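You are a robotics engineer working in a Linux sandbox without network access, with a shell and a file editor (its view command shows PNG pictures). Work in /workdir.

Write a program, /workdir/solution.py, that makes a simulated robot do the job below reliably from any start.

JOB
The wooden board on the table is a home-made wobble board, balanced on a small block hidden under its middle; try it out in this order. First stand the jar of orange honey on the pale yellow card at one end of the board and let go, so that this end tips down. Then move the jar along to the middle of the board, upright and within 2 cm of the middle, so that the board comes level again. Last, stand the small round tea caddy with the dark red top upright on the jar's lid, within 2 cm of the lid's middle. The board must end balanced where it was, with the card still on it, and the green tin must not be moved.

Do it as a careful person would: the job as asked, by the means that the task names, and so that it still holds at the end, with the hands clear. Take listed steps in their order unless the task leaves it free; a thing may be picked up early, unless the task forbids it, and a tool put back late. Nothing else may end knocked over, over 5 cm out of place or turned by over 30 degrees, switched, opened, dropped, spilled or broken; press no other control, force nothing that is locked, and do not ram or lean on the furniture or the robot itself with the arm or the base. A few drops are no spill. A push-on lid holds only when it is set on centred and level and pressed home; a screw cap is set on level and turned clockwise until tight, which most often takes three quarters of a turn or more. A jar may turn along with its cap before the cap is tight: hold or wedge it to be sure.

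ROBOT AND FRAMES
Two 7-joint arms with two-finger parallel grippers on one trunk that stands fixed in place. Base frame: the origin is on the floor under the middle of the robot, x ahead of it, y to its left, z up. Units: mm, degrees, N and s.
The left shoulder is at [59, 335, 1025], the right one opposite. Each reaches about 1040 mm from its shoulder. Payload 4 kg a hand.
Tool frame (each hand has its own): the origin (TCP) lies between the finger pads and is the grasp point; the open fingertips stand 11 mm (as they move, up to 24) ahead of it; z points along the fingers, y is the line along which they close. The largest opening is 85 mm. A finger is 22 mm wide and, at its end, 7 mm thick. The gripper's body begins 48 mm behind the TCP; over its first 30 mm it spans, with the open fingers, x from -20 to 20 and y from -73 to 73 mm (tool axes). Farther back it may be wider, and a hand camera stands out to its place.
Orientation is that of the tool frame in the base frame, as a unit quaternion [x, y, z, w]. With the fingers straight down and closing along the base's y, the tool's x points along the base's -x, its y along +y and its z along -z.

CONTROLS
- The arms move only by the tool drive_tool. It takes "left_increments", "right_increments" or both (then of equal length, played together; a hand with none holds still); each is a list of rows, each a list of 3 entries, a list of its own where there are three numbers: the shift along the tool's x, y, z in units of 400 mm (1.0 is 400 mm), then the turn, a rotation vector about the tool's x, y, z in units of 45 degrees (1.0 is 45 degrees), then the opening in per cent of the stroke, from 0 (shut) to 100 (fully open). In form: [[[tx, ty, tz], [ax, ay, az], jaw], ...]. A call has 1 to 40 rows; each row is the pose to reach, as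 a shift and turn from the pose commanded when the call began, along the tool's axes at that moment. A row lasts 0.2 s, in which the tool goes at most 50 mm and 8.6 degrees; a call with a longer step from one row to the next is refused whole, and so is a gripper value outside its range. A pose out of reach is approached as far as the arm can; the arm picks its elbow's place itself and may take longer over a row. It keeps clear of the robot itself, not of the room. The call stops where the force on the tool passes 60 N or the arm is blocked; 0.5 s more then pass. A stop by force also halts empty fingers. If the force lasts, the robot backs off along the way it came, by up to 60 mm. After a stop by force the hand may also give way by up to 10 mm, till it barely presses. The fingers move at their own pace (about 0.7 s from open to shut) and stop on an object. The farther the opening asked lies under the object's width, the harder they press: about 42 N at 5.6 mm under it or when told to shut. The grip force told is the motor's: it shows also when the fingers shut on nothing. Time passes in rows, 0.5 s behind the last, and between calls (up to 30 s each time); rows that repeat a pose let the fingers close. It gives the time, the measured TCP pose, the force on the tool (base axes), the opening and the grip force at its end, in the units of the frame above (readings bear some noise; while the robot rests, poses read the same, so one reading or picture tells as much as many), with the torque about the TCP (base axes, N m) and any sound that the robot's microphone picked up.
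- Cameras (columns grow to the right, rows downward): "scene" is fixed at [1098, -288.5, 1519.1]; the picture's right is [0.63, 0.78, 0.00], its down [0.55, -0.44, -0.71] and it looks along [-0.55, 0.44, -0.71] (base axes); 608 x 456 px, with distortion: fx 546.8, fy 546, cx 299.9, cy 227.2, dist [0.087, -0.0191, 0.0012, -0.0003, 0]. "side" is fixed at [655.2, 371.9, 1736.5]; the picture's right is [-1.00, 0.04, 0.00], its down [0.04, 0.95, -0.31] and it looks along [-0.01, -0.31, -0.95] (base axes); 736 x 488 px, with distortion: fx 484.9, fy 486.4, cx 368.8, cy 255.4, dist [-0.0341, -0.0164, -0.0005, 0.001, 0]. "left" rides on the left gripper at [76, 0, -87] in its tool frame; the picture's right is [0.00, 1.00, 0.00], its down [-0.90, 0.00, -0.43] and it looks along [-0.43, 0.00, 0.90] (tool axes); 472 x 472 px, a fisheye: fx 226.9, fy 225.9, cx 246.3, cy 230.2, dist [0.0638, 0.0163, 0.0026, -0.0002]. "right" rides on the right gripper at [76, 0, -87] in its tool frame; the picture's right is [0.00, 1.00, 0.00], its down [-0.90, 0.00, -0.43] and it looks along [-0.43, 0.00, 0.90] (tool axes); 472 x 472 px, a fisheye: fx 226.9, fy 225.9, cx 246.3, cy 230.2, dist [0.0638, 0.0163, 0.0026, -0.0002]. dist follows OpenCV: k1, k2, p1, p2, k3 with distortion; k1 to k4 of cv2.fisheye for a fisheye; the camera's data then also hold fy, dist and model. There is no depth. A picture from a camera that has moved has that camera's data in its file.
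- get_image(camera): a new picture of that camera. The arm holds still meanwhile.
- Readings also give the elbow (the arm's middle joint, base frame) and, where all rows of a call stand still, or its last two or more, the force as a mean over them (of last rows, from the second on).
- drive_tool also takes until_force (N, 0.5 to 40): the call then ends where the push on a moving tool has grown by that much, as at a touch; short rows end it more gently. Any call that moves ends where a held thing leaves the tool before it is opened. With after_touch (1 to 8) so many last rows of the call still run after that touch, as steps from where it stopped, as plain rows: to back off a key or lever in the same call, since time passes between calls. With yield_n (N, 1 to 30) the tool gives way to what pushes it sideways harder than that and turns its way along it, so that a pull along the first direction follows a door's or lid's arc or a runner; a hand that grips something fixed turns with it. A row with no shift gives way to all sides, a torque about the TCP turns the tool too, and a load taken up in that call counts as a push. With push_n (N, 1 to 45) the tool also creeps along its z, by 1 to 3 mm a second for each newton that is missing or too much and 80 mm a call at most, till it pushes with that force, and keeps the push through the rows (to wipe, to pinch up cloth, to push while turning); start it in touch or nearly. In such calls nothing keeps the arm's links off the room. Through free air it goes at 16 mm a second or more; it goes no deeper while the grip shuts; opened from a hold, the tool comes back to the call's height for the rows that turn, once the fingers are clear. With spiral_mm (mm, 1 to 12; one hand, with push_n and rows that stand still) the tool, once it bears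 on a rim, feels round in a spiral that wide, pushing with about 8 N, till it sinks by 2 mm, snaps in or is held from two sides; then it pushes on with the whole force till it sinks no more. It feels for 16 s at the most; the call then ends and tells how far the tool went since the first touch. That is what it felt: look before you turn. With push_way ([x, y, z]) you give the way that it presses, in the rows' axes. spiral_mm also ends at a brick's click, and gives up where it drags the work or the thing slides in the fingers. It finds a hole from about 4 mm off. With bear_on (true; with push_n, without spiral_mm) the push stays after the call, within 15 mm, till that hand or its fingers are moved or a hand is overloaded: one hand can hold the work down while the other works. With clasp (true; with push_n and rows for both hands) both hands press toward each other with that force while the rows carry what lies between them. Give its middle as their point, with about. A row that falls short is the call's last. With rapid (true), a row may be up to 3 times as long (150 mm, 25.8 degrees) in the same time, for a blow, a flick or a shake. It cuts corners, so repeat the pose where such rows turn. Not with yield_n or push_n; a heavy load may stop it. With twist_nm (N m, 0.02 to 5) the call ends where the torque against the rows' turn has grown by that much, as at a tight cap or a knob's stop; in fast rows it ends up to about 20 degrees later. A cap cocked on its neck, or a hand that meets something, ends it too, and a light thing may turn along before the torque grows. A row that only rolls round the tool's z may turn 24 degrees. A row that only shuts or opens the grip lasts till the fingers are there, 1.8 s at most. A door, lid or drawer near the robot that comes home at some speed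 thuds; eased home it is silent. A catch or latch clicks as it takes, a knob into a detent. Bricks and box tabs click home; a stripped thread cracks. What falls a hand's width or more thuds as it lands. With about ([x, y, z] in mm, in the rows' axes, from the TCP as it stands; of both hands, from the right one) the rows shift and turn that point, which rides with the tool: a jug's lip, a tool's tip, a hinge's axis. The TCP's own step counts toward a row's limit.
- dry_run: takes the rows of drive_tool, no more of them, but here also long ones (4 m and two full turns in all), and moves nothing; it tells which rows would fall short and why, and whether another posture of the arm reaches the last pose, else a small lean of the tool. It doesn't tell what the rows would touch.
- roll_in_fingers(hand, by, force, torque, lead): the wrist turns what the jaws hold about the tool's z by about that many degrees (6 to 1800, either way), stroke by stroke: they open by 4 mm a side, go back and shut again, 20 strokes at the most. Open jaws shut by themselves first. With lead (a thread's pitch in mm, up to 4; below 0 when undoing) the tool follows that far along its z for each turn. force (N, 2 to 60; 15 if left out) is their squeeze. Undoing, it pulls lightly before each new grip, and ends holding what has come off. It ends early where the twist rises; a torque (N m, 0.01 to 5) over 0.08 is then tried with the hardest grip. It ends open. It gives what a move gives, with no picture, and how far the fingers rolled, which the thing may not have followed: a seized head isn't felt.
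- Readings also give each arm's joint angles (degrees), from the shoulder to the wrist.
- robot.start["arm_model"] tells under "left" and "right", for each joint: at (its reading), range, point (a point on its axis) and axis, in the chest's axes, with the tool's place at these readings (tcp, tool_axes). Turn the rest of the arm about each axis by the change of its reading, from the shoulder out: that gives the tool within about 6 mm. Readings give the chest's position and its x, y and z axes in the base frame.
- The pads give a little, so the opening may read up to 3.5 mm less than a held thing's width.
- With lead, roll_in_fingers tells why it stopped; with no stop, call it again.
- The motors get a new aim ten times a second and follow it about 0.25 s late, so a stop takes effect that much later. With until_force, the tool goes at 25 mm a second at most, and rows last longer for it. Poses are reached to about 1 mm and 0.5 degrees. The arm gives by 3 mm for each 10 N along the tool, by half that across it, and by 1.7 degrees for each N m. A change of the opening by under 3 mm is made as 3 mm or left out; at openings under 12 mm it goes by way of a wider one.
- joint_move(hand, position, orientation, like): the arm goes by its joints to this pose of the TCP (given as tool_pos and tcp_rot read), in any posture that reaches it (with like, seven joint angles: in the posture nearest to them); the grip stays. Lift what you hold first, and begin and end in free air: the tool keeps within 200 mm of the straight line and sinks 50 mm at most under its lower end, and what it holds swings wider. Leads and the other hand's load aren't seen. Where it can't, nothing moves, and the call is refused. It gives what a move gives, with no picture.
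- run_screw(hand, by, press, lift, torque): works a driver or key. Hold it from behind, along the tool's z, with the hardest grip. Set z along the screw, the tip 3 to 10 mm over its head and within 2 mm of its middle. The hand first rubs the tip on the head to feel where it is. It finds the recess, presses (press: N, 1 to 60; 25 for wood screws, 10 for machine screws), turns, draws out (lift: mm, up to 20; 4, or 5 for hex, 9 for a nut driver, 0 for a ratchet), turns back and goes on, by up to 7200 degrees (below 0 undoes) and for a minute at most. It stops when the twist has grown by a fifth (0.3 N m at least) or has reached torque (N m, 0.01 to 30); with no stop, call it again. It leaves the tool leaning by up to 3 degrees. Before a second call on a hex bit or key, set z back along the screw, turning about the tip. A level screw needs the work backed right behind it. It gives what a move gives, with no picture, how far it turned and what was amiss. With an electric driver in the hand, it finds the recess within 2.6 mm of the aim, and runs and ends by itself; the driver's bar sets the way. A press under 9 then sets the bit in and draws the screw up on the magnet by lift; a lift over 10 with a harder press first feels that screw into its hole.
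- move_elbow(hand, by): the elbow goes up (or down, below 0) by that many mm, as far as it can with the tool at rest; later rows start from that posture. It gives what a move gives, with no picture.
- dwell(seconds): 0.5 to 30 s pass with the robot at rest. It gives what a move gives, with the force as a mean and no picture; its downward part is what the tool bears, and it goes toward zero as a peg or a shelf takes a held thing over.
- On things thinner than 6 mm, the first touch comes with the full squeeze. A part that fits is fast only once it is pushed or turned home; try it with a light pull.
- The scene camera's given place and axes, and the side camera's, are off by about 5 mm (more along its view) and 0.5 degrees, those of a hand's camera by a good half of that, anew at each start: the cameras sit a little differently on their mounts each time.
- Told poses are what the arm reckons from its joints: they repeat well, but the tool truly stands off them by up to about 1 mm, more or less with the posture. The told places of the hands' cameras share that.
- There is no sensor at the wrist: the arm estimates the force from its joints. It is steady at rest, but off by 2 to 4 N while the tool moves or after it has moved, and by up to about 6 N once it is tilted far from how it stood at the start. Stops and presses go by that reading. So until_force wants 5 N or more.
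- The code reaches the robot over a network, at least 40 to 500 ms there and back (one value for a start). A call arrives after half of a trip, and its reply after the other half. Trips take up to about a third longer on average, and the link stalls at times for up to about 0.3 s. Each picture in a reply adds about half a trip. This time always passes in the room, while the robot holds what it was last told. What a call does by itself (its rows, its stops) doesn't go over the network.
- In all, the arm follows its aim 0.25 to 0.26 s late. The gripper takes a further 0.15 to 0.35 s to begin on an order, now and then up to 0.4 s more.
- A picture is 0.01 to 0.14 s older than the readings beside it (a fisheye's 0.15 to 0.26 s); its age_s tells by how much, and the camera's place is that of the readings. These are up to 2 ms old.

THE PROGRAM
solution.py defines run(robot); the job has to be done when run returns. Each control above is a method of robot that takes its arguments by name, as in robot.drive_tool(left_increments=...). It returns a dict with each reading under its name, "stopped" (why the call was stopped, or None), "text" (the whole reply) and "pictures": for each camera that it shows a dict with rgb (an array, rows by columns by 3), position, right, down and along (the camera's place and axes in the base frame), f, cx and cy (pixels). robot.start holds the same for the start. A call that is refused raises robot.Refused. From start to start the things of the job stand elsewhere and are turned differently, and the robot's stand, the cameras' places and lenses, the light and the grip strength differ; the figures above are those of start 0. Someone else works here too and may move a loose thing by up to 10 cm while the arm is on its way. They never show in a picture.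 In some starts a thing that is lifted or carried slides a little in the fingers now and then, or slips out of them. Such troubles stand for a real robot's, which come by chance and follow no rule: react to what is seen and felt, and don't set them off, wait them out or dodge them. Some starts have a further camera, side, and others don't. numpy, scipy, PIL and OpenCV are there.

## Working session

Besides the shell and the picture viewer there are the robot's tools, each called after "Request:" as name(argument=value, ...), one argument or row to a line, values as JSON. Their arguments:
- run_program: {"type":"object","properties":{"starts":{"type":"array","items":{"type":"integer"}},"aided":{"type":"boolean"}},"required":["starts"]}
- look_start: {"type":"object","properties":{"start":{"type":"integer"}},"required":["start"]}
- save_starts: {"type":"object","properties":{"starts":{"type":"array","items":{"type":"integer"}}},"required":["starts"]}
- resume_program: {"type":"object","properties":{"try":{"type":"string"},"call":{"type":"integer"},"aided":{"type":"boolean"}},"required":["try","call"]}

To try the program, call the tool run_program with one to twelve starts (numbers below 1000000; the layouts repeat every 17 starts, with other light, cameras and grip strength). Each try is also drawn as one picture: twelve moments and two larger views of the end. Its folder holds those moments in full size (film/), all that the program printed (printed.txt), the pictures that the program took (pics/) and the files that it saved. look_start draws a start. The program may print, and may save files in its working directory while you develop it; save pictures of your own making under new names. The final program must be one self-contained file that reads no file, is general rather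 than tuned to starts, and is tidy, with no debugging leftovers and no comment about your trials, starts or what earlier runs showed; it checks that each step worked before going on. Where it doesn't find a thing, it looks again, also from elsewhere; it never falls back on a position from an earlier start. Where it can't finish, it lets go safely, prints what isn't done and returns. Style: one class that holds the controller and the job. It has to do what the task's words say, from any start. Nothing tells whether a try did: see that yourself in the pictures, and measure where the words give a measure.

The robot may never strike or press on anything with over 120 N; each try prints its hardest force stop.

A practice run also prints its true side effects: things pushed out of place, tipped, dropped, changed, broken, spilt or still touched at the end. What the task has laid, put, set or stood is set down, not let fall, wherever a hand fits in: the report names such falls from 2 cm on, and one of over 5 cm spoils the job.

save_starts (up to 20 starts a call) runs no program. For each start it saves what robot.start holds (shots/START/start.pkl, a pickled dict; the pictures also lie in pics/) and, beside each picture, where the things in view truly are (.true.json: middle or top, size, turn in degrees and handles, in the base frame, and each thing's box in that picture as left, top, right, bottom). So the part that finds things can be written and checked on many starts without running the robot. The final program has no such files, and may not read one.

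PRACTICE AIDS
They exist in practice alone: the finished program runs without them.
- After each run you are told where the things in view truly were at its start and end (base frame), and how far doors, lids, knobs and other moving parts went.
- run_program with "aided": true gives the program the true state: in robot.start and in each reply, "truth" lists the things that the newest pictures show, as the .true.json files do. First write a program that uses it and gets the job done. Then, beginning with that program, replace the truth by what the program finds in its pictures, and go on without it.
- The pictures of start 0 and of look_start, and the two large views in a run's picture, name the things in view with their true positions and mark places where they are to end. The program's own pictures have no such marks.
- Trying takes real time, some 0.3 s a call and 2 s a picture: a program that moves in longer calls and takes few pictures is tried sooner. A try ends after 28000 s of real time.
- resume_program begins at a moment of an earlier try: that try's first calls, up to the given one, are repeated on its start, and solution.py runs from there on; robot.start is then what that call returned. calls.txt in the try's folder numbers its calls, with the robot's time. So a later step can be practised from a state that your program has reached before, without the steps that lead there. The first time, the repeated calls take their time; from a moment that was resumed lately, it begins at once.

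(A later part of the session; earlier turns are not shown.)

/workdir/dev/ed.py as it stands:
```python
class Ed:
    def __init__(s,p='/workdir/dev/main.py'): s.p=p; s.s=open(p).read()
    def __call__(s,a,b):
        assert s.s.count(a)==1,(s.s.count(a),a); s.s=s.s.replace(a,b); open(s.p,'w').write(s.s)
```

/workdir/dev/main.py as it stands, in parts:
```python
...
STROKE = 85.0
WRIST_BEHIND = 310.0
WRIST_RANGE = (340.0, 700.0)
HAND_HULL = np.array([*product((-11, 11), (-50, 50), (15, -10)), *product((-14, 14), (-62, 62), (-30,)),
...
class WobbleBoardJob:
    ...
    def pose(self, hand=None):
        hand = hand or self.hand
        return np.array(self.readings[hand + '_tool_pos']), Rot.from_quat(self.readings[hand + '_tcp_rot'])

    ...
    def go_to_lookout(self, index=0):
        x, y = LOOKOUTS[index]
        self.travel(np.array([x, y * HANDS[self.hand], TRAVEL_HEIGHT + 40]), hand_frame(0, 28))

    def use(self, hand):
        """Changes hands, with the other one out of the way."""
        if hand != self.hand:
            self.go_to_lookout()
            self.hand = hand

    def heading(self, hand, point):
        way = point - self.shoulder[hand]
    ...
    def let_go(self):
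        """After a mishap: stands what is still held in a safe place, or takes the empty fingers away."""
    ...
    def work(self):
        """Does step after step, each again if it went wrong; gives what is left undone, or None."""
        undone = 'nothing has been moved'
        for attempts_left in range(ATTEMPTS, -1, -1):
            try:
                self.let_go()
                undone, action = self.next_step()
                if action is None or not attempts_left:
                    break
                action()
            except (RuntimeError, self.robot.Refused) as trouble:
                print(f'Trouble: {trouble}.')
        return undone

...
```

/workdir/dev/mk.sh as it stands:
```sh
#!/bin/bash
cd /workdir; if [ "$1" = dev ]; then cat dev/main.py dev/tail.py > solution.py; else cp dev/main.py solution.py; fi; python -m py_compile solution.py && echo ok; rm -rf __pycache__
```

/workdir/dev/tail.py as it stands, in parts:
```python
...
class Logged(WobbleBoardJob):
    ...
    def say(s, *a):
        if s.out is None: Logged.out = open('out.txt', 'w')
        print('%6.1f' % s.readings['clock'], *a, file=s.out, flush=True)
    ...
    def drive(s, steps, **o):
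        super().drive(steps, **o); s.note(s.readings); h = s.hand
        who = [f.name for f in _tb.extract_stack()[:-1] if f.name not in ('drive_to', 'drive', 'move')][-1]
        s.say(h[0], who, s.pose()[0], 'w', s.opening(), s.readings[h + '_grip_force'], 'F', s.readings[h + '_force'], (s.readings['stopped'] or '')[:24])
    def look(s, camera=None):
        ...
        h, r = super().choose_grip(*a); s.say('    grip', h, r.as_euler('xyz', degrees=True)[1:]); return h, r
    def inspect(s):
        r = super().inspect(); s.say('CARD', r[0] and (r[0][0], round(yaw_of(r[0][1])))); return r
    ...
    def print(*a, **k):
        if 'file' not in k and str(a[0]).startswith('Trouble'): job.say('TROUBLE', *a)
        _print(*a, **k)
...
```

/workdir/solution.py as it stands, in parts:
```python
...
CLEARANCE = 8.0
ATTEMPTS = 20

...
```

View /workdir/dev/v1.png

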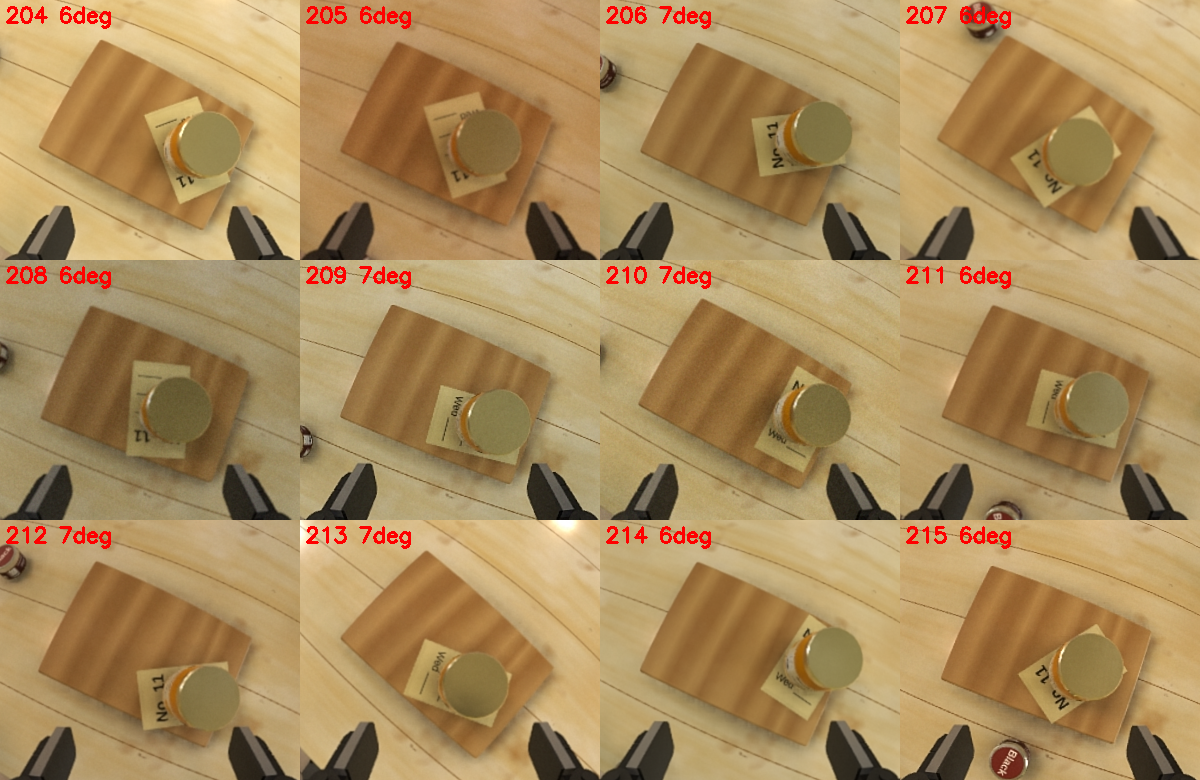

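Request:
run_program(
  starts=[216,217,218,219,220,1301,2417,35002,48113,590024,600035,771146],
)

```text
start 216: the program ran to its end; ended at 153 s after 100 calls; force stops 0; side effects: none; picture: runs/016_start216/film.png
truly, at the start (base frame, mm): sealed jar of orchard honey middle [739.0, -212.0, 795.0], turned -100.0 degrees; time card 11 middle [821.0, -2.0, 778.0], turned 22.0 degrees; bread board middle [780.0, 50.0, 771.0], turned 180.0 degrees; caddy of black tea middle [538.0, 451.0, 770.0], turned -45.0 degrees
truly, at the end (base frame, mm): sealed jar of orchard honey middle [778.0, 58.0, 824.0], turned -88.0 degrees; time card 11 middle [821.0, 7.0, 778.0], turned 27.0 degrees; bread board middle [779.0, 51.0, 771.0], turned -178.0 degrees; caddy of black tea middle [779.0, 62.0, 889.0], turned -47.0 degrees; tin of peas middle [876.0, -250.0, 805.0], turned -180.0 degrees
Done.

start 217: the program ran to its end; ended at 109 s after 102 calls; force stops 0; side effects: none; picture: runs/016_start217/film.png
truly, at the start (base frame, mm): sealed jar of orchard honey middle [667.0, -383.0, 795.0], turned -97.0 degrees; time card 11 middle [755.0, -130.0, 778.0], turned 74.0 degrees; bread board middle [780.0, -50.0, 771.0], turned 180.0 degrees; caddy of black tea middle [565.0, 151.0, 770.0], turned -98.0 degrees
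truly, at the end (base frame, mm): sealed jar of orchard honey middle [777.0, -51.0, 823.0], turned -99.0 degrees; time card 11 middle [755.0, -130.0, 778.0], turned 74.0 degrees; bread board middle [780.0, -50.0, 771.0], turned 180.0 degrees; caddy of black tea middle [776.0, -53.0, 888.0], turned -102.0 degrees; tin of peas middle [1016.0, -350.0, 805.0], turned 180.0 degrees
Done.

start 218: the program ran to its end; ended at 123 s after 99 calls; force stops 0; side effects: none; picture: runs/016_start218/film.png
truly, at the start (base frame, mm): sealed jar of orchard honey middle [652.0, -262.0, 795.0], turned -100.0 degrees; time card 11 middle [765.0, -75.0, 778.0], turned -58.0 degrees; bread board middle [780.0, -50.0, 771.0], turned 180.0 degrees; caddy of black tea middle [672.0, 335.0, 770.0], turned -97.0 degrees
truly, at the end (base frame, mm): sealed jar of orchard honey middle [778.0, -50.0, 824.0], turned -101.0 degrees; time card 11 middle [765.0, -75.0, 778.0], turned -58.0 degrees; bread board middle [780.0, -50.0, 771.0], turned 180.0 degrees; caddy of black tea middle [777.0, -50.0, 889.0], turned -96.0 degrees; tin of peas middle [913.0, -350.0, 805.0], turned 180.0 degrees
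Done.

start 219: the program ran to its end; ended at 855 s after 482 calls; force stops 0; side effects: none; picture: runs/016_start219/film.png
truly, at the start (base frame, mm): sealed jar of orchard honey middle [747.0, -219.0, 795.0], turned -175.0 degrees; time card 11 middle [745.0, -36.0, 778.0], turned 71.0 degrees; bread board middle [780.0, 0.0, 771.0], turned -180.0 degrees; caddy of black tea middle [764.0, 497.0, 770.0], turned -138.0 degrees
truly, at the end (base frame, mm): sealed jar of orchard honey middle [781.0, 1.0, 823.0], turned -174.0 degrees; time card 11 middle [745.0, -36.0, 778.0], turned 70.0 degrees; bread board middle [781.0, 0.0, 771.0], turned 179.0 degrees; caddy of black tea middle [654.0, 108.0, 770.0], turned -134.0 degrees; tin of peas middle [950.0, -191.0, 805.0], turned -180.0 degrees
Trouble: the left hand fell short: out of reach.
Trouble: the left hand fell short: out of reach.
Trouble: the left hand fell short: out of reach.
Trouble: the left hand fell short: out of reach.
Trouble: the left hand fell short: out of reach.
Trouble: the left hand fell short: out of reach.
Trouble: the left hand fell short: out of reach.
Trouble: the left hand fell short: out of reach.
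Trouble: the left hand fell short: out of reach.
Trouble: the left hand fell short: out of reach.
Trouble: the left hand fell short: out of reach.
Trouble: the left hand fell short: out of reach.
Trouble: the left hand fell short: out of reach.
Trouble: the left hand fell short: out of reach.
Trouble: the left hand fell short: out of reach.
Trouble: the left hand fell short: out of reach.
Trouble: the left hand fell short: out of reach.
Trouble: the left hand fell short: out of reach.
Not done: the caddy is not on the jar.

start 220: the program ran to its end; ended at 113 s after 96 calls; force stops 0; side effects: none; picture: runs/016_start220/film.png
truly, at the start (base frame, mm): sealed jar of orchard honey middle [867.0, -350.0, 795.0], turned -11.0 degrees; time card 11 middle [812.0, -26.0, 778.0], turned -91.0 degrees; bread board middle [780.0, 50.0, 771.0], turned 180.0 degrees; caddy of black tea middle [603.0, 534.0, 770.0], turned -155.0 degrees
truly, at the end (base frame, mm): sealed jar of orchard honey middle [778.0, 51.0, 823.0], turned -11.0 degrees; time card 11 middle [812.0, -26.0, 778.0], turned -91.0 degrees; bread board middle [780.0, 50.0, 771.0], turned -180.0 degrees; caddy of black tea middle [778.0, 50.0, 888.0], turned -155.0 degrees; tin of peas middle [950.0, -208.0, 805.0], turned -180.0 degrees
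Done.

start 1301: the program ran to its end; ended at 134 s after 116 calls; force stops 0; side effects: none; picture: runs/016_start1301/film.png
truly, at the start (base frame, mm): sealed jar of orchard honey middle [637.0, -353.0, 795.0], turned 146.0 degrees; time card 11 middle [754.0, -88.0, 778.0], turned -159.0 degrees; bread board middle [780.0, -50.0, 771.0], turned 180.0 degrees; caddy of black tea middle [686.0, 357.0, 770.0], turned -161.0 degrees
truly, at the end (base frame, mm): sealed jar of orchard honey middle [782.0, -49.0, 824.0], turned -169.0 degrees; time card 11 middle [755.0, -87.0, 778.0], turned -160.0 degrees; bread board middle [781.0, -49.0, 771.0], turned 180.0 degrees; caddy of black tea middle [782.0, -50.0, 889.0], turned -158.0 degrees
Trouble: the jar has slid in the fingers.
Done.

start 2417: the program ran to its end; ended at 112 s after 102 calls; force stops 0; side effects: none; picture: runs/016_start2417/film.png
truly, at the start (base frame, mm): sealed jar of orchard honey middle [800.0, -233.0, 795.0], turned -14.0 degrees; time card 11 middle [763.0, 64.0, 778.0], turned 65.0 degrees; bread board middle [780.0, 100.0, 771.0], turned 180.0 degrees; caddy of black tea middle [887.0, 294.0, 770.0], turned -135.0 degrees
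truly, at the end (base frame, mm): sealed jar of orchard honey middle [780.0, 106.0, 823.0], turned -14.0 degrees; time card 11 middle [763.0, 65.0, 778.0], turned 65.0 degrees; bread board middle [781.0, 101.0, 771.0], turned 180.0 degrees; caddy of black tea middle [781.0, 110.0, 888.0], turned -135.0 degrees
Done.

start 35002: the program ran to its end; ended at 151 s after 104 calls; force stops 0; side effects: none; picture: runs/016_start35002/film.png
truly, at the start (base frame, mm): sealed jar of orchard honey middle [867.0, -350.0, 795.0], turned -11.0 degrees; time card 11 middle [812.0, -26.0, 778.0], turned -91.0 degrees; bread board middle [780.0, 50.0, 771.0], turned 180.0 degrees; caddy of black tea middle [603.0, 534.0, 770.0], turned -155.0 degrees
truly, at the end (base frame, mm): sealed jar of orchard honey middle [780.0, 51.0, 823.0], turned -11.0 degrees; time card 11 middle [811.0, -26.0, 778.0], turned -91.0 degrees; bread board middle [779.0, 50.0, 771.0], turned 180.0 degrees; caddy of black tea middle [781.0, 50.0, 888.0], turned -154.0 degrees; tin of peas middle [950.0, -208.0, 805.0], turned 180.0 degrees
Done.

start 48113: the program ran to its end; ended at 120 s after 97 calls; force stops 0; side effects: none; picture: runs/016_start48113/film.png
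truly, at the start (base frame, mm): sealed jar of orchard honey middle [800.0, -233.0, 795.0], turned -14.0 degrees; time card 11 middle [763.0, 64.0, 778.0], turned 65.0 degrees; bread board middle [780.0, 100.0, 771.0], turned 180.0 degrees; caddy of black tea middle [887.0, 294.0, 770.0], turned -135.0 degrees
truly, at the end (base frame, mm): sealed jar of orchard honey middle [781.0, 105.0, 824.0], turned -15.0 degrees; time card 11 middle [764.0, 65.0, 778.0], turned 65.0 degrees; bread board middle [781.0, 101.0, 771.0], turned 180.0 degrees; caddy of black tea middle [780.0, 108.0, 888.0], turned -135.0 degrees
Done.

start 590024: the program ran to its end; ended at 110 s after 96 calls; force stops 0; side effects: none; picture: runs/016_start590024/film.png
truly, at the start (base frame, mm): sealed jar of orchard honey middle [723.0, -288.0, 795.0], turned 177.0 degrees; time card 11 middle [751.0, -104.0, 778.0], turned -173.0 degrees; bread board middle [780.0, -50.0, 771.0], turned 180.0 degrees; caddy of black tea middle [625.0, 157.0, 770.0], turned 50.0 degrees
truly, at the end (base frame, mm): sealed jar of orchard honey middle [780.0, -49.0, 824.0], turned 175.0 degrees; time card 11 middle [751.0, -104.0, 778.0], turned -173.0 degrees; bread board middle [780.0, -50.0, 771.0], turned 180.0 degrees; caddy of black tea middle [781.0, -49.0, 889.0], turned 50.0 degrees; tin of peas middle [950.0, -428.0, 805.0], turned 180.0 degrees
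Done.

start 600035: the program ran to its end; ended at 126 s after 105 calls; force stops 0; side effects: none; picture: runs/016_start600035/film.png
truly, at the start (base frame, mm): sealed jar of orchard honey middle [800.0, -233.0, 795.0], turned -14.0 degrees; time card 11 middle [763.0, 64.0, 778.0], turned 65.0 degrees; bread board middle [780.0, 100.0, 771.0], turned 180.0 degrees; caddy of black tea middle [887.0, 294.0, 770.0], turned -135.0 degrees
truly, at the end (base frame, mm): sealed jar of orchard honey middle [780.0, 100.0, 824.0], turned -10.0 degrees; time card 11 middle [763.0, 66.0, 778.0], turned 65.0 degrees; bread board middle [780.0, 101.0, 771.0], turned 180.0 degrees; caddy of black tea middle [781.0, 99.0, 889.0], turned -142.0 degrees
Done.

start 771146: the program ran to its end; ended at 108 s after 96 calls; force stops 0; side effects: none; picture: runs/016_start771146/film.png
truly, at the start (base frame, mm): sealed jar of orchard honey middle [637.0, -353.0, 795.0], turned 146.0 degrees; time card 11 middle [754.0, -88.0, 778.0], turned -159.0 degrees; bread board middle [780.0, -50.0, 771.0], turned 180.0 degrees; caddy of black tea middle [686.0, 357.0, 770.0], turned -161.0 degrees
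truly, at the end (base frame, mm): sealed jar of orchard honey middle [780.0, -50.0, 824.0], turned 149.0 degrees; time card 11 middle [754.0, -88.0, 778.0], turned -160.0 degrees; bread board middle [780.0, -50.0, 771.0], turned 179.0 degrees; caddy of black tea middle [779.0, -51.0, 889.0], turned -152.0 degrees
Done.
```

```bash
cd /workdir; python - <<'EOF'
import glob,json,os,numpy as np
np.set_printoptions(precision=0,suppress=True)
fs=sorted(glob.glob('runs/016_start219/pics/*.json'))
print(len(fs)); 
for f in fs[34:56]:
    p=json.load(open(f)); print(os.path.basename(f),np.array(p['position']),np.round(p['along'],2))
EOF
sed -n 72,112p runs/016_start219/calls.txt | tr '\n' ';'; dev/mk.sh dev; sed -i 's/^ATTEMPTS = 20/ATTEMPTS = 4/' solution.py; sed -i "s/'F', s.readings\[h + '_force'\],/'F', s.readings[h + '_force'], 'J', np.array(s.readings[h + '_joint angles']).round().astype(int).tolist(), s.readings['text'][:200] if 'short' in s.readings['text'] or 'reach' in s.readings['text'] else '',/" solution.py
```

```text
185
082_right.json [785. -16. 957.] [ 0.  0. -1.]
085_right.json [793.  -3. 956.] [ 0.  0. -1.]
087_right.json [801.  10. 956.] [ 0.  0. -1.]
096_right.json [ 722.  -27. 1082.] [ 0.  0. -1.]
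100_left.json [ 785.  485. 1072.] [ 0. -0. -1.]
102_left.json [786. 495. 939.] [ 0. -0. -1.]
105_left.json [785. 497. 890.] [ 0. -0. -1.]
107_left.json [785. 497. 890.] [ 0. -0. -1.]
109_left.json [784. 496. 898.] [ 0. -0. -1.]
112_left.json [678. 141. 896.] [ 0. -0. -1.]
114_left.json [ 676.  143. 1024.] [ 0. -0. -1.]
115_left.json [ 676.  143. 1024.] [ 0. -0. -1.]
126_left.json [ 725.   27. 1080.] [ 0. -0. -1.]
129_left.json [ 676.  135. 1073.] [ 0. -0. -1.]
131_left.json [676. 135. 938.] [ 0. -0. -1.]
133_left.json [677. 135. 891.] [ 0. -0. -1.]
136_left.json [677. 135. 892.] [ 0. -0. -1.]
138_left.json [678. 135. 899.] [ 0. -0. -1.]
140_left.json [ 679.  134. 1026.] [ 0. -0. -1.]
141_left.json [ 679.  134. 1025.] [ 0. -0. -1.]
152_left.json [ 724.   28. 1082.] [ 0. -0. -1.]
154_left.json [ 676.  135. 1073.] [ 0. -0. -1.]
72 103.6 s drive_tool;73 105.8 s drive_tool;74 107.5 s drive_tool;75 109.0 s drive_tool;76 110.3 s drive_tool;77 111.8 s drive_tool;78 112.2 s get_image;79 115.6 s drive_tool;80 117.8 s drive_tool;81 118.2 s get_image;82 120.2 s drive_tool;83 120.6 s get_image;84 124.4 s drive_tool;85 124.9 s get_image;86 127.0 s drive_tool;87 127.5 s get_image;88 129.1 s drive_tool;89 129.5 s get_image;90 132.6 s drive_tool;91 133.0 s get_image;92 135.2 s drive_tool;93 135.6 s get_image;94 136.3 s get_image;95 138.9 s drive_tool;96 140.0 s drive_tool;97 142.6 s drive_tool;98 151.6 s drive_tool;99 153.5 s drive_tool;100 155.0 s drive_tool;101 156.8 s drive_tool;102 158.3 s drive_tool;103 158.7 s get_image;104 161.0 s drive_tool;105 161.4 s get_image;106 163.6 s drive_tool;107 164.0 s get_image;108 167.5 s drive_tool;109 167.9 s get_image;110 170.2 s drive_tool;111 170.6 s get_image;112 172.4 s drive_tool;ok
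```

Request:
run_program(
  starts=[219],
  aided=true,
)

```text
start 219: the program ran to its end; ended at 205 s after 126 calls; force stops 0; side effects: none; picture: runs/017_start219/film.png
truly, at the start (base frame, mm): sealed jar of orchard honey middle [747.0, -219.0, 795.0], turned -175.0 degrees; time card 11 middle [745.0, -36.0, 778.0], turned 71.0 degrees; bread board middle [780.0, 0.0, 771.0], turned -180.0 degrees; caddy of black tea middle [764.0, 497.0, 770.0], turned -138.0 degrees
truly, at the end (base frame, mm): sealed jar of orchard honey middle [781.0, 2.0, 823.0], turned -174.0 degrees; time card 11 middle [745.0, -35.0, 778.0], turned 69.0 degrees; bread board middle [781.0, 0.0, 771.0], turned 179.0 degrees; caddy of black tea middle [658.0, 143.0, 770.0], turned -139.0 degrees; tin of peas middle [950.0, -191.0, 805.0], turned -180.0 degrees
Trouble: the left hand fell short: out of reach.
Trouble: the left hand fell short: out of reach.
Not done: the caddy is not on the jar.
```

```bash
cd /workdir; grep -m1 -B14 -A3 TROUBLE runs/017_start219/out.txt | cut -c1-230; python - <<'EOF'
import pickle,numpy as np
d=pickle.load(open('shots/0/start.pkl','rb')); print(np.round(d['arm_model']['left']['range']).tolist())
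EOF
```

```text
 129.8 l carry_to [762.6 497.5 783.5] w 50.4 39.7 F [1.6, 1.5, -2.5] J [134, -68, 126, 78, 67, 33, -18]  
 129.8     see#39 caddy [763.1 497.3 797. ] err [-0.9  1.3 -0. ] tilt 0 
 133.4 l carry_to [658.  144.9 786.9] w 50.4 40.4 F [-0.8, -0.4, 0.1] J [169, -57, 132, 102, 97, 41, -90]  
 133.4     see#40 caddy [658.4 145.  799.3] err [0.4 1.  0.3] tilt 1 
 135.8 l carry_to [657.  145.8 911.2] w 50.4 39.6 F [1.3, 1.6, -1.1] J [164, -47, 121, 97, 76, 48, -70]  
 135.8     see#41 caddy [656.7 144.4 923.6] err [-0.3  0.4  0.6] tilt 0 
 135.8     see#42 jar [778.    6.8 872.2] err [-3.   4.8  4.2] tilt 1 
 139.5 l carry_to [741.3  49.  910.6] w 50.4 40.1 F [-0.3, 1.6, -2.8] J [175, -73, 93, 70, 99, 78, -62] clock: 139.5
left_tool_pos: [741.3, 49.0, 910.6]
left_tcp_rot: [0.965, -0.049, 0.259, 0.012]
left_force: [-0.3, 1.6, -2.8]
left_ft_torque: [-0.37, -0.31, 0.0]
left_gripper_width: 50.4
left_grip_force: 
 139.5 TROUBLE Trouble: the left hand fell short: out of reach.
 140.7 l let_go [741.2  50.1 913.9] w 50.4 39.8 F [-0.5, 1.5, -1.9] J [176, -72, 94, 70, 98, 78, -62]  
 143.4 l let_go [656.1 145.4 913.1] w 50.4 39.4 F [1.1, 3.6, -2.6] J [158, -68, 90, 97, 96, 77, -74]  
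 152.3 l feel_down [657.  145.5 777.2] w 50.4 39.3 F [0.3, 1.5, -1.0] J [159, -80, 100, 103, 112, 72, -83]  stopped in row 40 (left 
[[-175.0, 175.0], [-126.0, 126.0], [-175.0, 175.0], [2.0, 145.0], [-175.0, 175.0], [-117.0, 117.0], [-175.0, 175.0]]
```

```bash
cd /workdir; grep -E "^ *[0-9.]+ l " runs/017_start219/out.txt | head -6 | sed 's/ w .* J / /' | cut -c1-120;  python - <<'EOF'
import json,glob,numpy as np,pickle
np.set_printoptions(precision=0,suppress=True,linewidth=200,sign=' ')
print(np.array(pickle.load(open('shots/0/start.pkl','rb'))['left_joint angles']))
lim=np.array([[-175,175],[-126,126],[-175,175],[2,145],[-175,175],[-117,117],[-175,175]])
for d in sorted(glob.glob('runs/01[0127]_*')):
    L=json.load(open(d+'/log.json')); o=d.split('start')[1].ljust(4)
    for h in('left','right'):
        J=np.array([l['st'][h+'_joint angles'] for l in L[1:]]); m=np.minimum(J-lim[:,0],lim[:,1]-J).min(0)
        o+=' %s J2 %3.0f..%3.0f min margin %3.0f (j%d)'%(J[0].round().astype(int).tolist(),J[:,1].min(),J[:,1].max(),m.min(),m.argmin()+1)
    print(o)
EOF
```

```text
   3.1 l turn_cameras_up [ 475.8  263.5 1084.2] [140, -29, 104, 84, 28, 89, 55]  
   6.7 l travel [ 619.8  340.9 1000.1] [144, -23, 137, 100, 28, 36, -20]  
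  21.0 l travel [700.1  33.8 969.5] [175, -51, 120, 72, 58, 55, -34]  
  25.4 l travel [ 621.8  339.3 1001. ] [133, -32, 114, 101, 50, 45, -38]  
 117.0 l travel [762.4 491.7 960.2] [132, -56, 114, 70, 54, 53, -9]  
 120.1 l reach_round [763.1 500.  826.5] [133, -64, 124, 78, 63, 38, -16]  
[-14.  31. -52.  79.  24.  82. 143.]
17   [4, 19, 8, 99, -8, 34, 8] J2  19.. 56 min margin  37 (j4) [3, 19, 6, 100, -6, 34, 6] J2  19.. 61 min margin  43 (j4)
21   [3, 19, 6, 100, -5, 33, 6] J2  19.. 57 min margin  45 (j4) [-13, 20, -16, 98, 10, 34, -7] J2  20.. 56 min margin  26 (j4)
27   [8, 19, 13, 100, -10, 34, 10] J2  19.. 53 min margin  27 (j4) [-18, 21, -22, 98, 14, 34, -10] J2  20.. 58 min margin  36 (j4)
30   [9, 19, 14, 100, -11, 34, 11] J2  19.. 57 min margin  26 (j4) [-19, 21, -23, 99, 14, 34, -11] J2  20.. 55 min margin  42 (j4)
31   [-2, 19, 0, 99, -1, 34, 3] J2  19.. 58 min margin  41 (j4) [-20, 21, -25, 98, 16, 35, -12] J2  20.. 56 min margin  38 (j4)
32   [-16, 21, -20, 99, 12, 34, -9] J2  21.. 58 min margin  43 (j4) [-11, 20, -13, 99, 8, 33, -5] J2  19.. 58 min margin  46 (j4)
33   [-7, 20, -7, 99, 2, 34, 0] J2  20.. 58 min margin  37 (j4) [-17, 21, -21, 98, 14, 34, -11] J2  20.. 62 min margin  39 (j4)
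36   [-10, 20, -11, 99, 7, 34, -4] J2  20.. 56 min margin  46 (j4) [-34, 26, -46, 98, 34, 39, -27] J2  26.. 62 min margin  47 (j4)
40   [2, 19, 5, 100, -5, 34, 5] J2  19.. 52 min margin  39 (j4) [-6, 20, -6, 99, 2, 34, -1] J2  19.. 61 min margin  45 (j4)
41   [11, 19, 18, 100, -14, 34, 13] J2  19.. 19 min margin  45 (j4) [5, 19, 9, 99, -7, 34, 7] J2  19.. 55 min margin  32 (j4)
43   [9, 19, 14, 100, -11, 34, 11] J2  19.. 59 min margin  43 (j4) [-20, 21, -26, 99, 17, 34, -13] J2  20.. 55 min margin  34 (j4)
45   [2, 19, 4, 100, -5, 33, 6] J2  19.. 19 min margin  45 (j4) [12, 19, 18, 100, -13, 34, 13] J2  19.. 55 min margin  42 (j4)
46   [6, 19, 11, 100, -9, 34, 9] J2  16.. 57 min margin  20 (j4) [-20, 22, -26, 98, 18, 35, -14] J2  20.. 64 min margin  36 (j4)
47   [11, 20, 18, 100, -15, 34, 14] J2  19.. 57 min margin  26 (j4) [4, 19, 8, 99, -6, 34, 6] J2  19.. 55 min margin  42 (j4)
48   [-2, 19, 0, 99, -2, 34, 3] J2  19.. 60 min margin  42 (j4) [-15, 20, -17, 99, 10, 34, -8] J2  20.. 56 min margin  38 (j4)
49   [2, 19, 4, 100, -5, 34, 6] J2  19.. 57 min margin  42 (j4) [-12, 20, -14, 99, 8, 34, -5] J2  19.. 58 min margin  46 (j4)
50   [-1, 19, 1, 99, -2, 34, 4] J2  19.. 58 min margin  37 (j4) [-15, 21, -19, 98, 13, 34, -10] J2  20.. 64 min margin  41 (j4)
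51   [-13, 20, -16, 98, 9, 34, -6] J2  20.. 57 min margin  39 (j4) [1, 19, 4, 99, -5, 34, 6] J2  19.. 61 min margin  46 (j4)
52   [0, 19, 3, 100, -4, 33, 4] J2  19.. 39 min margin  45 (j4) [-17, 21, -21, 99, 14, 34, -10] J2  20.. 58 min margin  26 (j4)
53   [1, 19, 4, 99, -4, 34, 5] J2  19.. 55 min margin  40 (j4) [-12, 20, -14, 99, 8, 34, -5] J2  20.. 58 min margin  34 (j4)
54   [-1, 19, 1, 99, -2, 34, 3] J2  19.. 69 min margin  41 (j4) [-21, 22, -27, 98, 18, 35, -14] J2  20.. 63 min margin  47 (j4)
55   [5, 19, 8, 99, -6, 34, 7] J2  19.. 61 min margin  45 (j4) [-18, 21, -22, 99, 14, 34, -10] J2  21.. 56 min margin  26 (j4)
56   [3, 19, 6, 99, -6, 34, 7] J2  19.. 57 min margin  36 (j4) [-24, 22, -30, 98, 21, 36, -16] J2  21.. 56 min margin  47 (j4)
57   [-1, 19, 1, 99, -2, 34, 4] J2  19.. 51 min margin  40 (j4) [-2, 19, 0, 99, -2, 34, 3] J2  19.. 61 min margin  45 (j4)
58   [14, 20, 21, 100, -16, 35, 15] J2  20.. 20 min margin  45 (j4) [5, 19, 8, 99, -6, 34, 6] J2  16.. 56 min margin  22 (j4)
59   [5, 19, 8, 99, -7, 34, 8] J2  19.. 61 min margin  45 (j4) [-25, 23, -32, 98, 22, 36, -18] J2  21.. 59 min margin  47 (j4)
60   [3, 19, 6, 100, -6, 34, 7] J2  19.. 59 min margin  45 (j4) [-20, 21, -26, 99, 17, 35, -13] J2  20.. 55 min margin  35 (j4)
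61   [-2, 19, 0, 99, -1, 34, 2] J2  19.. 54 min margin  26 (j4) [-12, 20, -14, 99, 9, 34, -6] J2  19.. 57 min margin  37 (j4)
62   [8, 19, 14, 100, -12, 34, 12] J2  19.. 19 min margin  45 (j4) [-10, 20, -11, 99, 7, 34, -5] J2  20.. 55 min margin  42 (j4)
63   [1, 19, 4, 100, -5, 33, 6] J2  15.. 55 min margin  20 (j4) [-18, 21, -23, 99, 16, 34, -12] J2  20.. 64 min margin  36 (j4)
64   [12, 19, 19, 99, -14, 35, 14] J2  19.. 56 min margin  27 (j4) [14, 19, 20, 100, -14, 34, 13] J2  19.. 55 min margin  41 (j4)
65   [0, 19, 3, 99, -4, 34, 5] J2  19.. 59 min margin  41 (j4) [-23, 22, -29, 98, 19, 35, -14] J2  21.. 57 min margin  38 (j4)
66   [-18, 21, -22, 99, 15, 34, -11] J2  21.. 58 min margin  42 (j4) [-13, 20, -15, 99, 9, 34, -6] J2  19.. 58 min margin  46 (j4)
67   [2, 19, 4, 100, -5, 34, 6] J2  19.. 60 min margin  37 (j4) [-17, 21, -20, 99, 12, 34, -9] J2  20.. 65 min margin  39 (j4)
68   [4, 19, 8, 100, -7, 34, 7] J2  19.. 56 min margin  38 (j4) [1, 19, 4, 99, -4, 34, 6] J2  19.. 62 min margin  46 (j4)
69   [9, 19, 14, 100, -12, 34, 12] J2  19.. 39 min margin  46 (j4) [-22, 22, -29, 98, 19, 36, -14] J2  22.. 58 min margin  25 (j4)
219  [144, -23, 137, 100, 28, 36, -20] J2 -83..-23 min margin  -0 (j1) [-20, 21, -25, 98, 17, 35, -13] J2  20.. 59 min margin  46 (j4)
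```

Request:
save_starts(
  starts=[300,301,302,303,304,305,306,307,308,309,310,311,312,313,314,315,316,317,318,319],
)

```text
shots/300: start.pkl, pics/000_scene.true.json, pics/000_right.true.json, pics/000_left.true.json, pics/000_side.true.json
shots/301: start.pkl, pics/000_scene.true.json, pics/000_right.true.json, pics/000_left.true.json, pics/000_side.true.json
shots/302: start.pkl, pics/000_scene.true.json, pics/000_right.true.json, pics/000_left.true.json, pics/000_side.true.json
shots/303: start.pkl, pics/000_scene.true.json, pics/000_right.true.json, pics/000_left.true.json, pics/000_side.true.json
shots/304: start.pkl, pics/000_scene.true.json, pics/000_right.true.json, pics/000_left.true.json, pics/000_side.true.json
shots/305: start.pkl, pics/000_scene.true.json, pics/000_right.true.json, pics/000_left.true.json, pics/000_side.true.json
shots/306: start.pkl, pics/000_scene.true.json, pics/000_right.true.json, pics/000_left.true.json, pics/000_side.true.json
shots/307: start.pkl, pics/000_scene.true.json, pics/000_right.true.json, pics/000_left.true.json, pics/000_side.true.json
shots/308: start.pkl, pics/000_scene.true.json, pics/000_right.true.json, pics/000_left.true.json, pics/000_side.true.json
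shots/309: start.pkl, pics/000_scene.true.json, pics/000_right.true.json, pics/000_left.true.json, pics/000_side.true.json
shots/310: start.pkl, pics/000_scene.true.json, pics/000_right.true.json, pics/000_left.true.json, pics/000_side.true.json
shots/311: start.pkl, pics/000_scene.true.json, pics/000_right.true.json, pics/000_left.true.json, pics/000_side.true.json
shots/312: start.pkl, pics/000_scene.true.json, pics/000_right.true.json, pics/000_left.true.json, pics/000_side.true.json
shots/313: start.pkl, pics/000_scene.true.json, pics/000_right.true.json, pics/000_left.true.json, pics/000_side.true.json
shots/314: start.pkl, pics/000_scene.true.json, pics/000_right.true.json, pics/000_left.true.json, pics/000_side.true.json
shots/315: start.pkl, pics/000_scene.true.json, pics/000_right.true.json, pics/000_left.true.json, pics/000_side.true.json
shots/316: start.pkl, pics/000_scene.true.json, pics/000_right.true.json, pics/000_left.true.json, pics/000_side.true.json
shots/317: start.pkl, pics/000_scene.true.json, pics/000_right.true.json, pics/000_left.true.json, pics/000_side.true.json
shots/318: start.pkl, pics/000_scene.true.json, pics/000_right.true.json, pics/000_left.true.json, pics/000_side.true.json
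shots/319: start.pkl, pics/000_scene.true.json, pics/000_right.true.json, pics/000_left.true.json, pics/000_side.true.json
```

Request:
save_starts(
  starts=[219,321,322,323,324,325,326,327,328,329,330,331,332,333,334,335,336,337,338,339],
)

```text
shots/219: start.pkl, pics/000_scene.true.json, pics/000_right.true.json, pics/000_left.true.json, pics/000_side.true.json
shots/321: start.pkl, pics/000_scene.true.json, pics/000_right.true.json, pics/000_left.true.json, pics/000_side.true.json
shots/322: start.pkl, pics/000_scene.true.json, pics/000_right.true.json, pics/000_left.true.json, pics/000_side.true.json
shots/323: start.pkl, pics/000_scene.true.json, pics/000_right.true.json, pics/000_left.true.json, pics/000_side.true.json
shots/324: start.pkl, pics/000_scene.true.json, pics/000_right.true.json, pics/000_left.true.json, pics/000_side.true.json
shots/325: start.pkl, pics/000_scene.true.json, pics/000_right.true.json, pics/000_left.true.json, pics/000_side.true.json
shots/326: start.pkl, pics/000_scene.true.json, pics/000_right.true.json, pics/000_left.true.json, pics/000_side.true.json
shots/327: start.pkl, pics/000_scene.true.json, pics/000_right.true.json, pics/000_left.true.json, pics/000_side.true.json
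shots/328: start.pkl, pics/000_scene.true.json, pics/000_right.true.json, pics/000_left.true.json, pics/000_side.true.json
shots/329: start.pkl, pics/000_scene.true.json, pics/000_right.true.json, pics/000_left.true.json, pics/000_side.true.json
shots/330: start.pkl, pics/000_scene.true.json, pics/000_right.true.json, pics/000_left.true.json, pics/000_side.true.json
shots/331: start.pkl, pics/000_scene.true.json, pics/000_right.true.json, pics/000_left.true.json, pics/000_side.true.json
shots/332: start.pkl, pics/000_scene.true.json, pics/000_right.true.json, pics/000_left.true.json, pics/000_side.true.json
shots/333: start.pkl, pics/000_scene.true.json, pics/000_right.true.json, pics/000_left.true.json, pics/000_side.true.json
shots/334: start.pkl, pics/000_scene.true.json, pics/000_right.true.json, pics/000_left.true.json, pics/000_side.true.json
shots/335: start.pkl, pics/000_scene.true.json, pics/000_right.true.json, pics/000_left.true.json, pics/000_side.true.json
shots/336: start.pkl, pics/000_scene.true.json, pics/000_right.true.json, pics/000_left.true.json, pics/000_side.true.json
shots/337: start.pkl, pics/000_scene.true.json, pics/000_right.true.json, pics/000_left.true.json, pics/000_side.true.json
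shots/338: start.pkl, pics/000_scene.true.json, pics/000_right.true.json, pics/000_left.true.json, pics/000_side.true.json
shots/339: start.pkl, pics/000_scene.true.json, pics/000_right.true.json, pics/000_left.true.json, pics/000_side.true.json
```

```bash
cd /workdir; cat > dev/post.py <<'EOF'
import glob,numpy as np,pickle
np.set_printoptions(precision=0,suppress=True,linewidth=200,sign=' ')
A={'left':[],'right':[]}; P={'left':[],'right':[]}; odd=[]
for f in sorted(glob.glob('shots/*/start.pkl'),key=lambda f:int(f.split('/')[1])):
    d=pickle.load(open(f,'rb'))
    if 'side' not in d['pictures']: print('noside',f)
    for h in A:
        J=np.array(d[h+'_joint angles']); P[h].append(d[h+'_tool_pos'])
        if J[1]<5 or J[6]<60 or abs(J[0])>60 or abs(J[4])>70 or abs(J[2])>80: print(f.split('/')[1],h,J,np.array(d[h+'_tool_pos']),d[h+'_tcp_rot'])
        else: A[h].append(J)
for h in A: print(h,len(A[h]),np.min(A[h],0),np.max(A[h],0),np.min(P[h],0),np.max(P[h],0))
EOF
python dev/post.py
```

```text
1 right [-52.  35. -91.  90.  35.  90. 141.] [ 437. -323. 1070.] [0.0, 1.0, 0.0, 0.0]
3 right [ -42.    5.    3.   93.   -0.   82. -136.] [ 312. -571. 1088.] [0.0, 1.0, 0.0, 0.0]
5 right [-38.  37. -81.  88.  36.  86. 137.] [ 470. -272. 1039.] [0.0, 1.0, 0.001, -0.001]
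7 right [  36.   17.   61.   87.  -15.   84. -155.] [ 454. -387. 1085.] [0.002, 1.0, 0.0, 0.001]
8 right [ -55.   24.   -5.   83.    2.   73. -131.] [ 357. -697. 1006.] [-0.001, 1.0, -0.001, 0.0]
10 right [  46.   26.   71.   94.  -25.   78. -152.] [ 471. -341. 1024.] [0.0, 1.0, 0.0, 0.001]
12 right [ -39.   23.    5.   80.   -2.   76. -136.] [ 409. -649. 1027.] [0.0, 1.0, 0.0, 0.0]
13 right [  29.   21.   58.   85.  -18.   84. -151.] [ 477. -407. 1070.] [0.0, 1.0, 0.0, 0.001]
16 right [ -47.    5.   -1.   96.    0.   79. -134.] [ 301. -579. 1073.] [0.0, 1.0, 0.0, 0.0]
101 right [ -48.    5.   -2.   92.    0.   83. -134.] [ 302. -579. 1097.] [0.001, 1.0, 0.0, 0.001]
103 right [-50.  36. -90.  91.  36.  89. 140.] [ 443. -316. 1059.] [0.001, 1.0, 0.0, 0.0]
105 right [ -42.    6.    2.   99.   -0.   75. -136.] [ 312. -570. 1050.] [-0.001, 1.0, 0.001, -0.001]
107 right [ -62.   25.  -13.   83.    6.   73. -132.] [ 346. -705. 1008.] [0.001, 1.0, 0.0, 0.0]
109 right [  30.   28.   52.   87.  -22.   76. -156.] [ 518. -354. 1007.] [0.001, 1.0, 0.0, 0.001]
112 right [-43.  31. -80.  84.  30.  90. 144.] [ 458. -291. 1086.] [0.0, 1.0, 0.0, 0.0]
113 right [  33.   37.   73.   88.  -35.   82. -138.] [ 515. -400. 1002.] [0.0, 1.0, 0.0, 0.0]
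115 right [  20.   32.   54.   83.  -26.   79. -145.] [ 529. -436. 1007.] [0.002, 1.0, 0.0, 0.002]
118 right [ -46.    6.    0.   99.    0.   75. -134.] [ 303. -579. 1051.] [0.0, 1.0, 0.0, 0.0]
219 left [140. -45.  81.  83.  45. 101. 128.] [  476.   264.  1084.] [-0.002, 1.0, -0.001, 0.0]
219 right [ -40.    5.    4.   94.   -0.   81. -136.] [ 313. -569. 1086.] [0.0, 1.0, -0.001, 0.0]
300 right [-47.  40. -89.  94.  40.  86. 135.] [ 451. -304. 1027.] [0.001, 1.0, 0.0, 0.0]
304 left [140. -46.  83.  88.  46.  97. 126.] [  479.   258.  1051.] [-0.001, 1.0, 0.0, 0.0]
305 right [ -43.    6.    3.   98.   -0.   76. -134.] [ 303. -580. 1057.] [0.0, 1.0, 0.0, 0.0]
306 right [ -34.    5.    9.   96.   -1.   79. -137.] [ 321. -560. 1076.] [0.0, 1.0, 0.0, 0.0]
308 right [ -51.    5.   -3.   92.    0.   83. -132.] [ 290. -590. 1097.] [0.0, 1.0, 0.001, 0.0]
309 right [ -40.    5.    5.   95.   -0.   79. -135.] [ 312. -571. 1076.] [0.0, 1.0, 0.0, 0.0]
311 right [-53.  34. -91.  89.  34.  91. 142.] [ 436. -325. 1077.] [0.001, 1.0, 0.0, 0.0]
313 right [  23.   28.   52.   90.  -23.   73. -147.] [ 507. -416.  992.] [0.0, 1.0, 0.0, 0.001]
314 right [ -56.   24.   -7.   81.    3.   76. -131.] [ 357. -698. 1023.] [0.0, 1.0, 0.0, 0.0]
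315 right [  30.   27.   54.   88.  -22.   76. -154.] [ 509. -366. 1010.] [0.0, 1.0, 0.0, 0.001]
319 right [  28.   38.   70.   80.  -35.   86. -140.] [ 543. -409. 1017.] [0.0, 1.0, -0.001, 0.0]
322 right [ -45.    5.    1.   94.   -0.   81. -134.] [ 302. -579. 1086.] [-0.001, 1.0, 0.0, 0.0]
324 right [-47.  36. -87.  90.  36.  89. 139.] [ 450. -304. 1057.] [0.001, 1.0, 0.0, 0.001]
325 right [ -51.    5.   -2.   94.    0.   81. -132.] [ 292. -590. 1085.] [-0.001, 1.0, -0.001, 0.002]
326 right [ -44.    5.   -0.   96.    0.   79. -136.] [ 310. -571. 1073.] [-0.001, 1.0, 0.0, -0.001]
331 right [ -34.   24.   26.   80.  -10.   78. -119.] [ 356. -697. 1034.] [0.0, 1.0, 0.002, -0.001]
333 right [-42.  37. -84.  90.  37.  86. 136.] [ 462. -287. 1038.] [0.001, 1.0, 0.0, 0.0]
334 right [-45.  37. -87.  91.  38.  87. 137.] [ 456. -297. 1041.] [0.001, 1.0, -0.001, 0.002]
335 right [ -32.   24.   16.   83.   -7.   74. -131.] [ 408. -649. 1010.] [0.0, 1.0, 0.0, 0.001]
336 right [  28.   28.   67.   83.  -25.   86. -142.] [ 492. -431. 1062.] [0.0, 1.0, 0.0, 0.001]
338 left [140. -48.  83.  90.  47.  95. 125.] [  478.   260.  1038.] [0.0, 1.0, 0.0, 0.001]
339 right [-40.  39. -83.  92.  39.  84. 134.] [ 468. -277. 1016.] [0.001, 1.0, 0.0, 0.001]
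left 74 [-21.  11. -52.  64.   2.  70. 135.] [ 39.  37.  -5.  90.  27.  89. 162.] [ 374.   35.  991.] [  538.   264.  1100.]
right 38 [-43.  17. -80.  73.   9.  74. 138.] [  7.  40. -31.  92.  39.  91. 154.] [ 290. -705.  992.] [ 543. -126. 1098.]
```

```bash
cd /workdir/dev; python - <<'EOF'
from ed import Ed
rep=Ed()
rep('''WRIST_BEHIND = 310.0
''','''POSTURE = [0.0, 20.0, 0.0, 100.0, 0.0, 35.0, 0.0]
WRIST_BEHIND = 310.0
''')
rep('''    def use(self, hand):''','''    def unwind(self):
        """Brings an arm whose joints have little room left back into the plain elbow-up posture."""
        if np.abs(np.subtract(self.readings[self.hand + '_joint angles'], POSTURE)).max() > 100:
            self.go_to_lookout()
            position, rot = self.pose()
            try:
                self.readings = self.robot.joint_move(hand=self.hand, position=position.tolist(),
                                                      orientation=rot.as_quat().tolist(), like=POSTURE)
            except self.robot.Refused as refusal:
                print(f'The {self.hand} arm keeps its posture: {refusal}')

    def use(self, hand):''')
rep('''            self.go_to_lookout()
            view = self.look()
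''','''            self.go_to_lookout()
            self.unwind()
            view = self.look()
''')
rep('''                self.let_go()
                undone''','''                self.let_go()
                self.unwind()
                undone''')
rep=Ed('/workdir/dev/tail.py')
rep('''    def inspect(s):''','''    def unwind(s):
        a = s.readings[s.hand + '_joint angles']; super().unwind(); b = s.readings[s.hand + '_joint angles']
        if a != b: s.say('UNWIND', s.hand, a, b, s.pose()[0], s.readings['stopped'], s.readings['text'][-200:])
    def inspect(s):''')
import json,glob,numpy as np
print(np.max([np.abs(np.subtract(l['st'][h+'_joint angles'],[0,20,0,100,0,35,0])) for d in glob.glob('../runs/01[012]_*') for l in json.load(open(d+'/log.json'))[1:] for h in('left','right')],0))
EOF
./mk.sh dev
```

```text
[ 60.4  49.2  54.9  62.2 134.8  88.6 150.5]
ok
```

Request:
run_program(
  starts=[219,304,338],
  aided=true,
)

```text
start 219: the program ran to its end; ended at 155 s after 97 calls; force stops 0; side effects: none; picture: runs/020_start219/film.png
truly, at the start (base frame, mm): sealed jar of orchard honey middle [747.0, -219.0, 795.0], turned -175.0 degrees; time card 11 middle [745.0, -36.0, 778.0], turned 71.0 degrees; bread board middle [780.0, 0.0, 771.0], turned -180.0 degrees; caddy of black tea middle [764.0, 497.0, 770.0], turned -138.0 degrees
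truly, at the end (base frame, mm): sealed jar of orchard honey middle [781.0, 2.0, 823.0], turned -175.0 degrees; time card 11 middle [746.0, -35.0, 778.0], turned 71.0 degrees; bread board middle [781.0, 1.0, 771.0], turned 180.0 degrees; caddy of black tea middle [782.0, 2.0, 888.0], turned -139.0 degrees; tin of peas middle [950.0, -191.0, 805.0], turned -180.0 degrees
Done.

start 304: the program ran to its end; ended at 151 s after 130 calls; force stops 0; side effects: none; picture: runs/020_start304/film.png
truly, at the start (base frame, mm): sealed jar of orchard honey middle [747.0, -219.0, 795.0], turned -175.0 degrees; time card 11 middle [745.0, -36.0, 778.0], turned 71.0 degrees; bread board middle [780.0, 0.0, 771.0], turned 180.0 degrees; caddy of black tea middle [764.0, 497.0, 770.0], turned -138.0 degrees
truly, at the end (base frame, mm): sealed jar of orchard honey middle [780.0, 1.0, 823.0], turned -171.0 degrees; time card 11 middle [746.0, -35.0, 778.0], turned 71.0 degrees; bread board middle [781.0, 1.0, 771.0], turned 180.0 degrees; caddy of black tea middle [780.0, 1.0, 888.0], turned -138.0 degrees; tin of peas middle [950.0, -191.0, 805.0], turned 180.0 degrees
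Trouble: the jar has slid in the fingers.
Done.

start 338: the program ran to its end; ended at 135 s after 101 calls; force stops 0; side effects: none; picture: runs/020_start338/film.png
truly, at the start (base frame, mm): sealed jar of orchard honey middle [747.0, -219.0, 795.0], turned -175.0 degrees; time card 11 middle [745.0, -36.0, 778.0], turned 71.0 degrees; bread board middle [780.0, 0.0, 771.0], turned 180.0 degrees; caddy of black tea middle [764.0, 497.0, 770.0], turned -138.0 degrees
truly, at the end (base frame, mm): sealed jar of orchard honey middle [781.0, 1.0, 823.0], turned -175.0 degrees; time card 11 middle [745.0, -35.0, 778.0], turned 70.0 degrees; bread board middle [781.0, 0.0, 771.0], turned 179.0 degrees; caddy of black tea middle [780.0, 2.0, 888.0], turned -139.0 degrees; tin of peas middle [950.0, -191.0, 805.0], turned 180.0 degrees
Done.
```

```bash
cd /workdir; grep -h UNWIND runs/020_*/out.txt | cut -c1-330; python dev/summ.py runs/020_*; python - <<'EOF'
import json,glob,numpy as np
from scipy.spatial.transform import Rotation as Rot
np.set_printoptions(precision=0,suppress=True,linewidth=200,sign=' ')
for d in sorted(glob.glob('runs/01[0123]_*')+glob.glob('runs/009_*')):
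    L=json.load(open(d+'/log.json'))
    for h in('left','right'):
        J=np.array([l['st'][h+'_joint angles'] for l in L[1:]]); k=np.abs(J[:,[4,6]]).max(1).argmax()
        if np.abs(J[k,[4,6]]).max()>70:
            l=L[k+1]; print(d[5:],h[0],l['tag'],J[k],np.array(l['st'][h+'_tool_pos']),Rot.from_quat(l['st'][h+'_tcp_rot']).as_euler('xyz',degrees=True)[1:],'minJ6',J[:,5].min())
EOF
```

```text
  14.2 UNWIND left [144.4, -23.3, 136.8, 100.3, 28.2, 36.4, -20.4] [-0.8, 19.1, 0.8, 99.2, -1.1, 33.7, 2.2] [ 619.7  340.8 1000.3] None 
  13.5 UNWIND left [144.1, -23.7, 136.1, 100.3, 28.9, 36.5, -20.9] [-1.0, 19.2, 0.6, 99.1, -1.6, 33.7, 3.0] [620.4 339.3 999.4] None ght_joint angles: [-28.4, 28.9, -63.2, 83.5, 25.8, 83.2, 145.0]
  13.9 UNWIND left [144.0, -23.5, 136.5, 100.3, 27.7, 36.4, -19.5] [-2.3, 19.2, -0.6, 99.2, -1.8, 33.7, 3.7] [619.8 339.8 999.8] None ght_joint angles: [-31.4, 21.1, -72.6, 86.2, 20.1, 87.3, 139.0]
219: card(0,-12) lev 40 | mid 1 lid 1 z888 tilt 0/1 moved 1/1 | looks 4 | 
304: card(3,-8) lev 37 | mid 1 lid 0 z888 tilt 0/1 moved 1/1 | looks 5 | j slid 27; T@43.3 the jar has slid in the
338: card(1,-12) lev 39 | mid 1 lid 1 z888 tilt 0/1 moved 1/1 | looks 4 | 
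011_start46 l view_board [  -6.   47.  -55.   76. -126.  -51.  145.] [ 695.   84.  971.] [-28. -21.] minJ6 -53.6
012_start63 l view_board [  -3.   44.  -46.   76. -135.  -48.  150.] [ 696.   88.  970.] [-28. -21.] minJ6 -50.3
```

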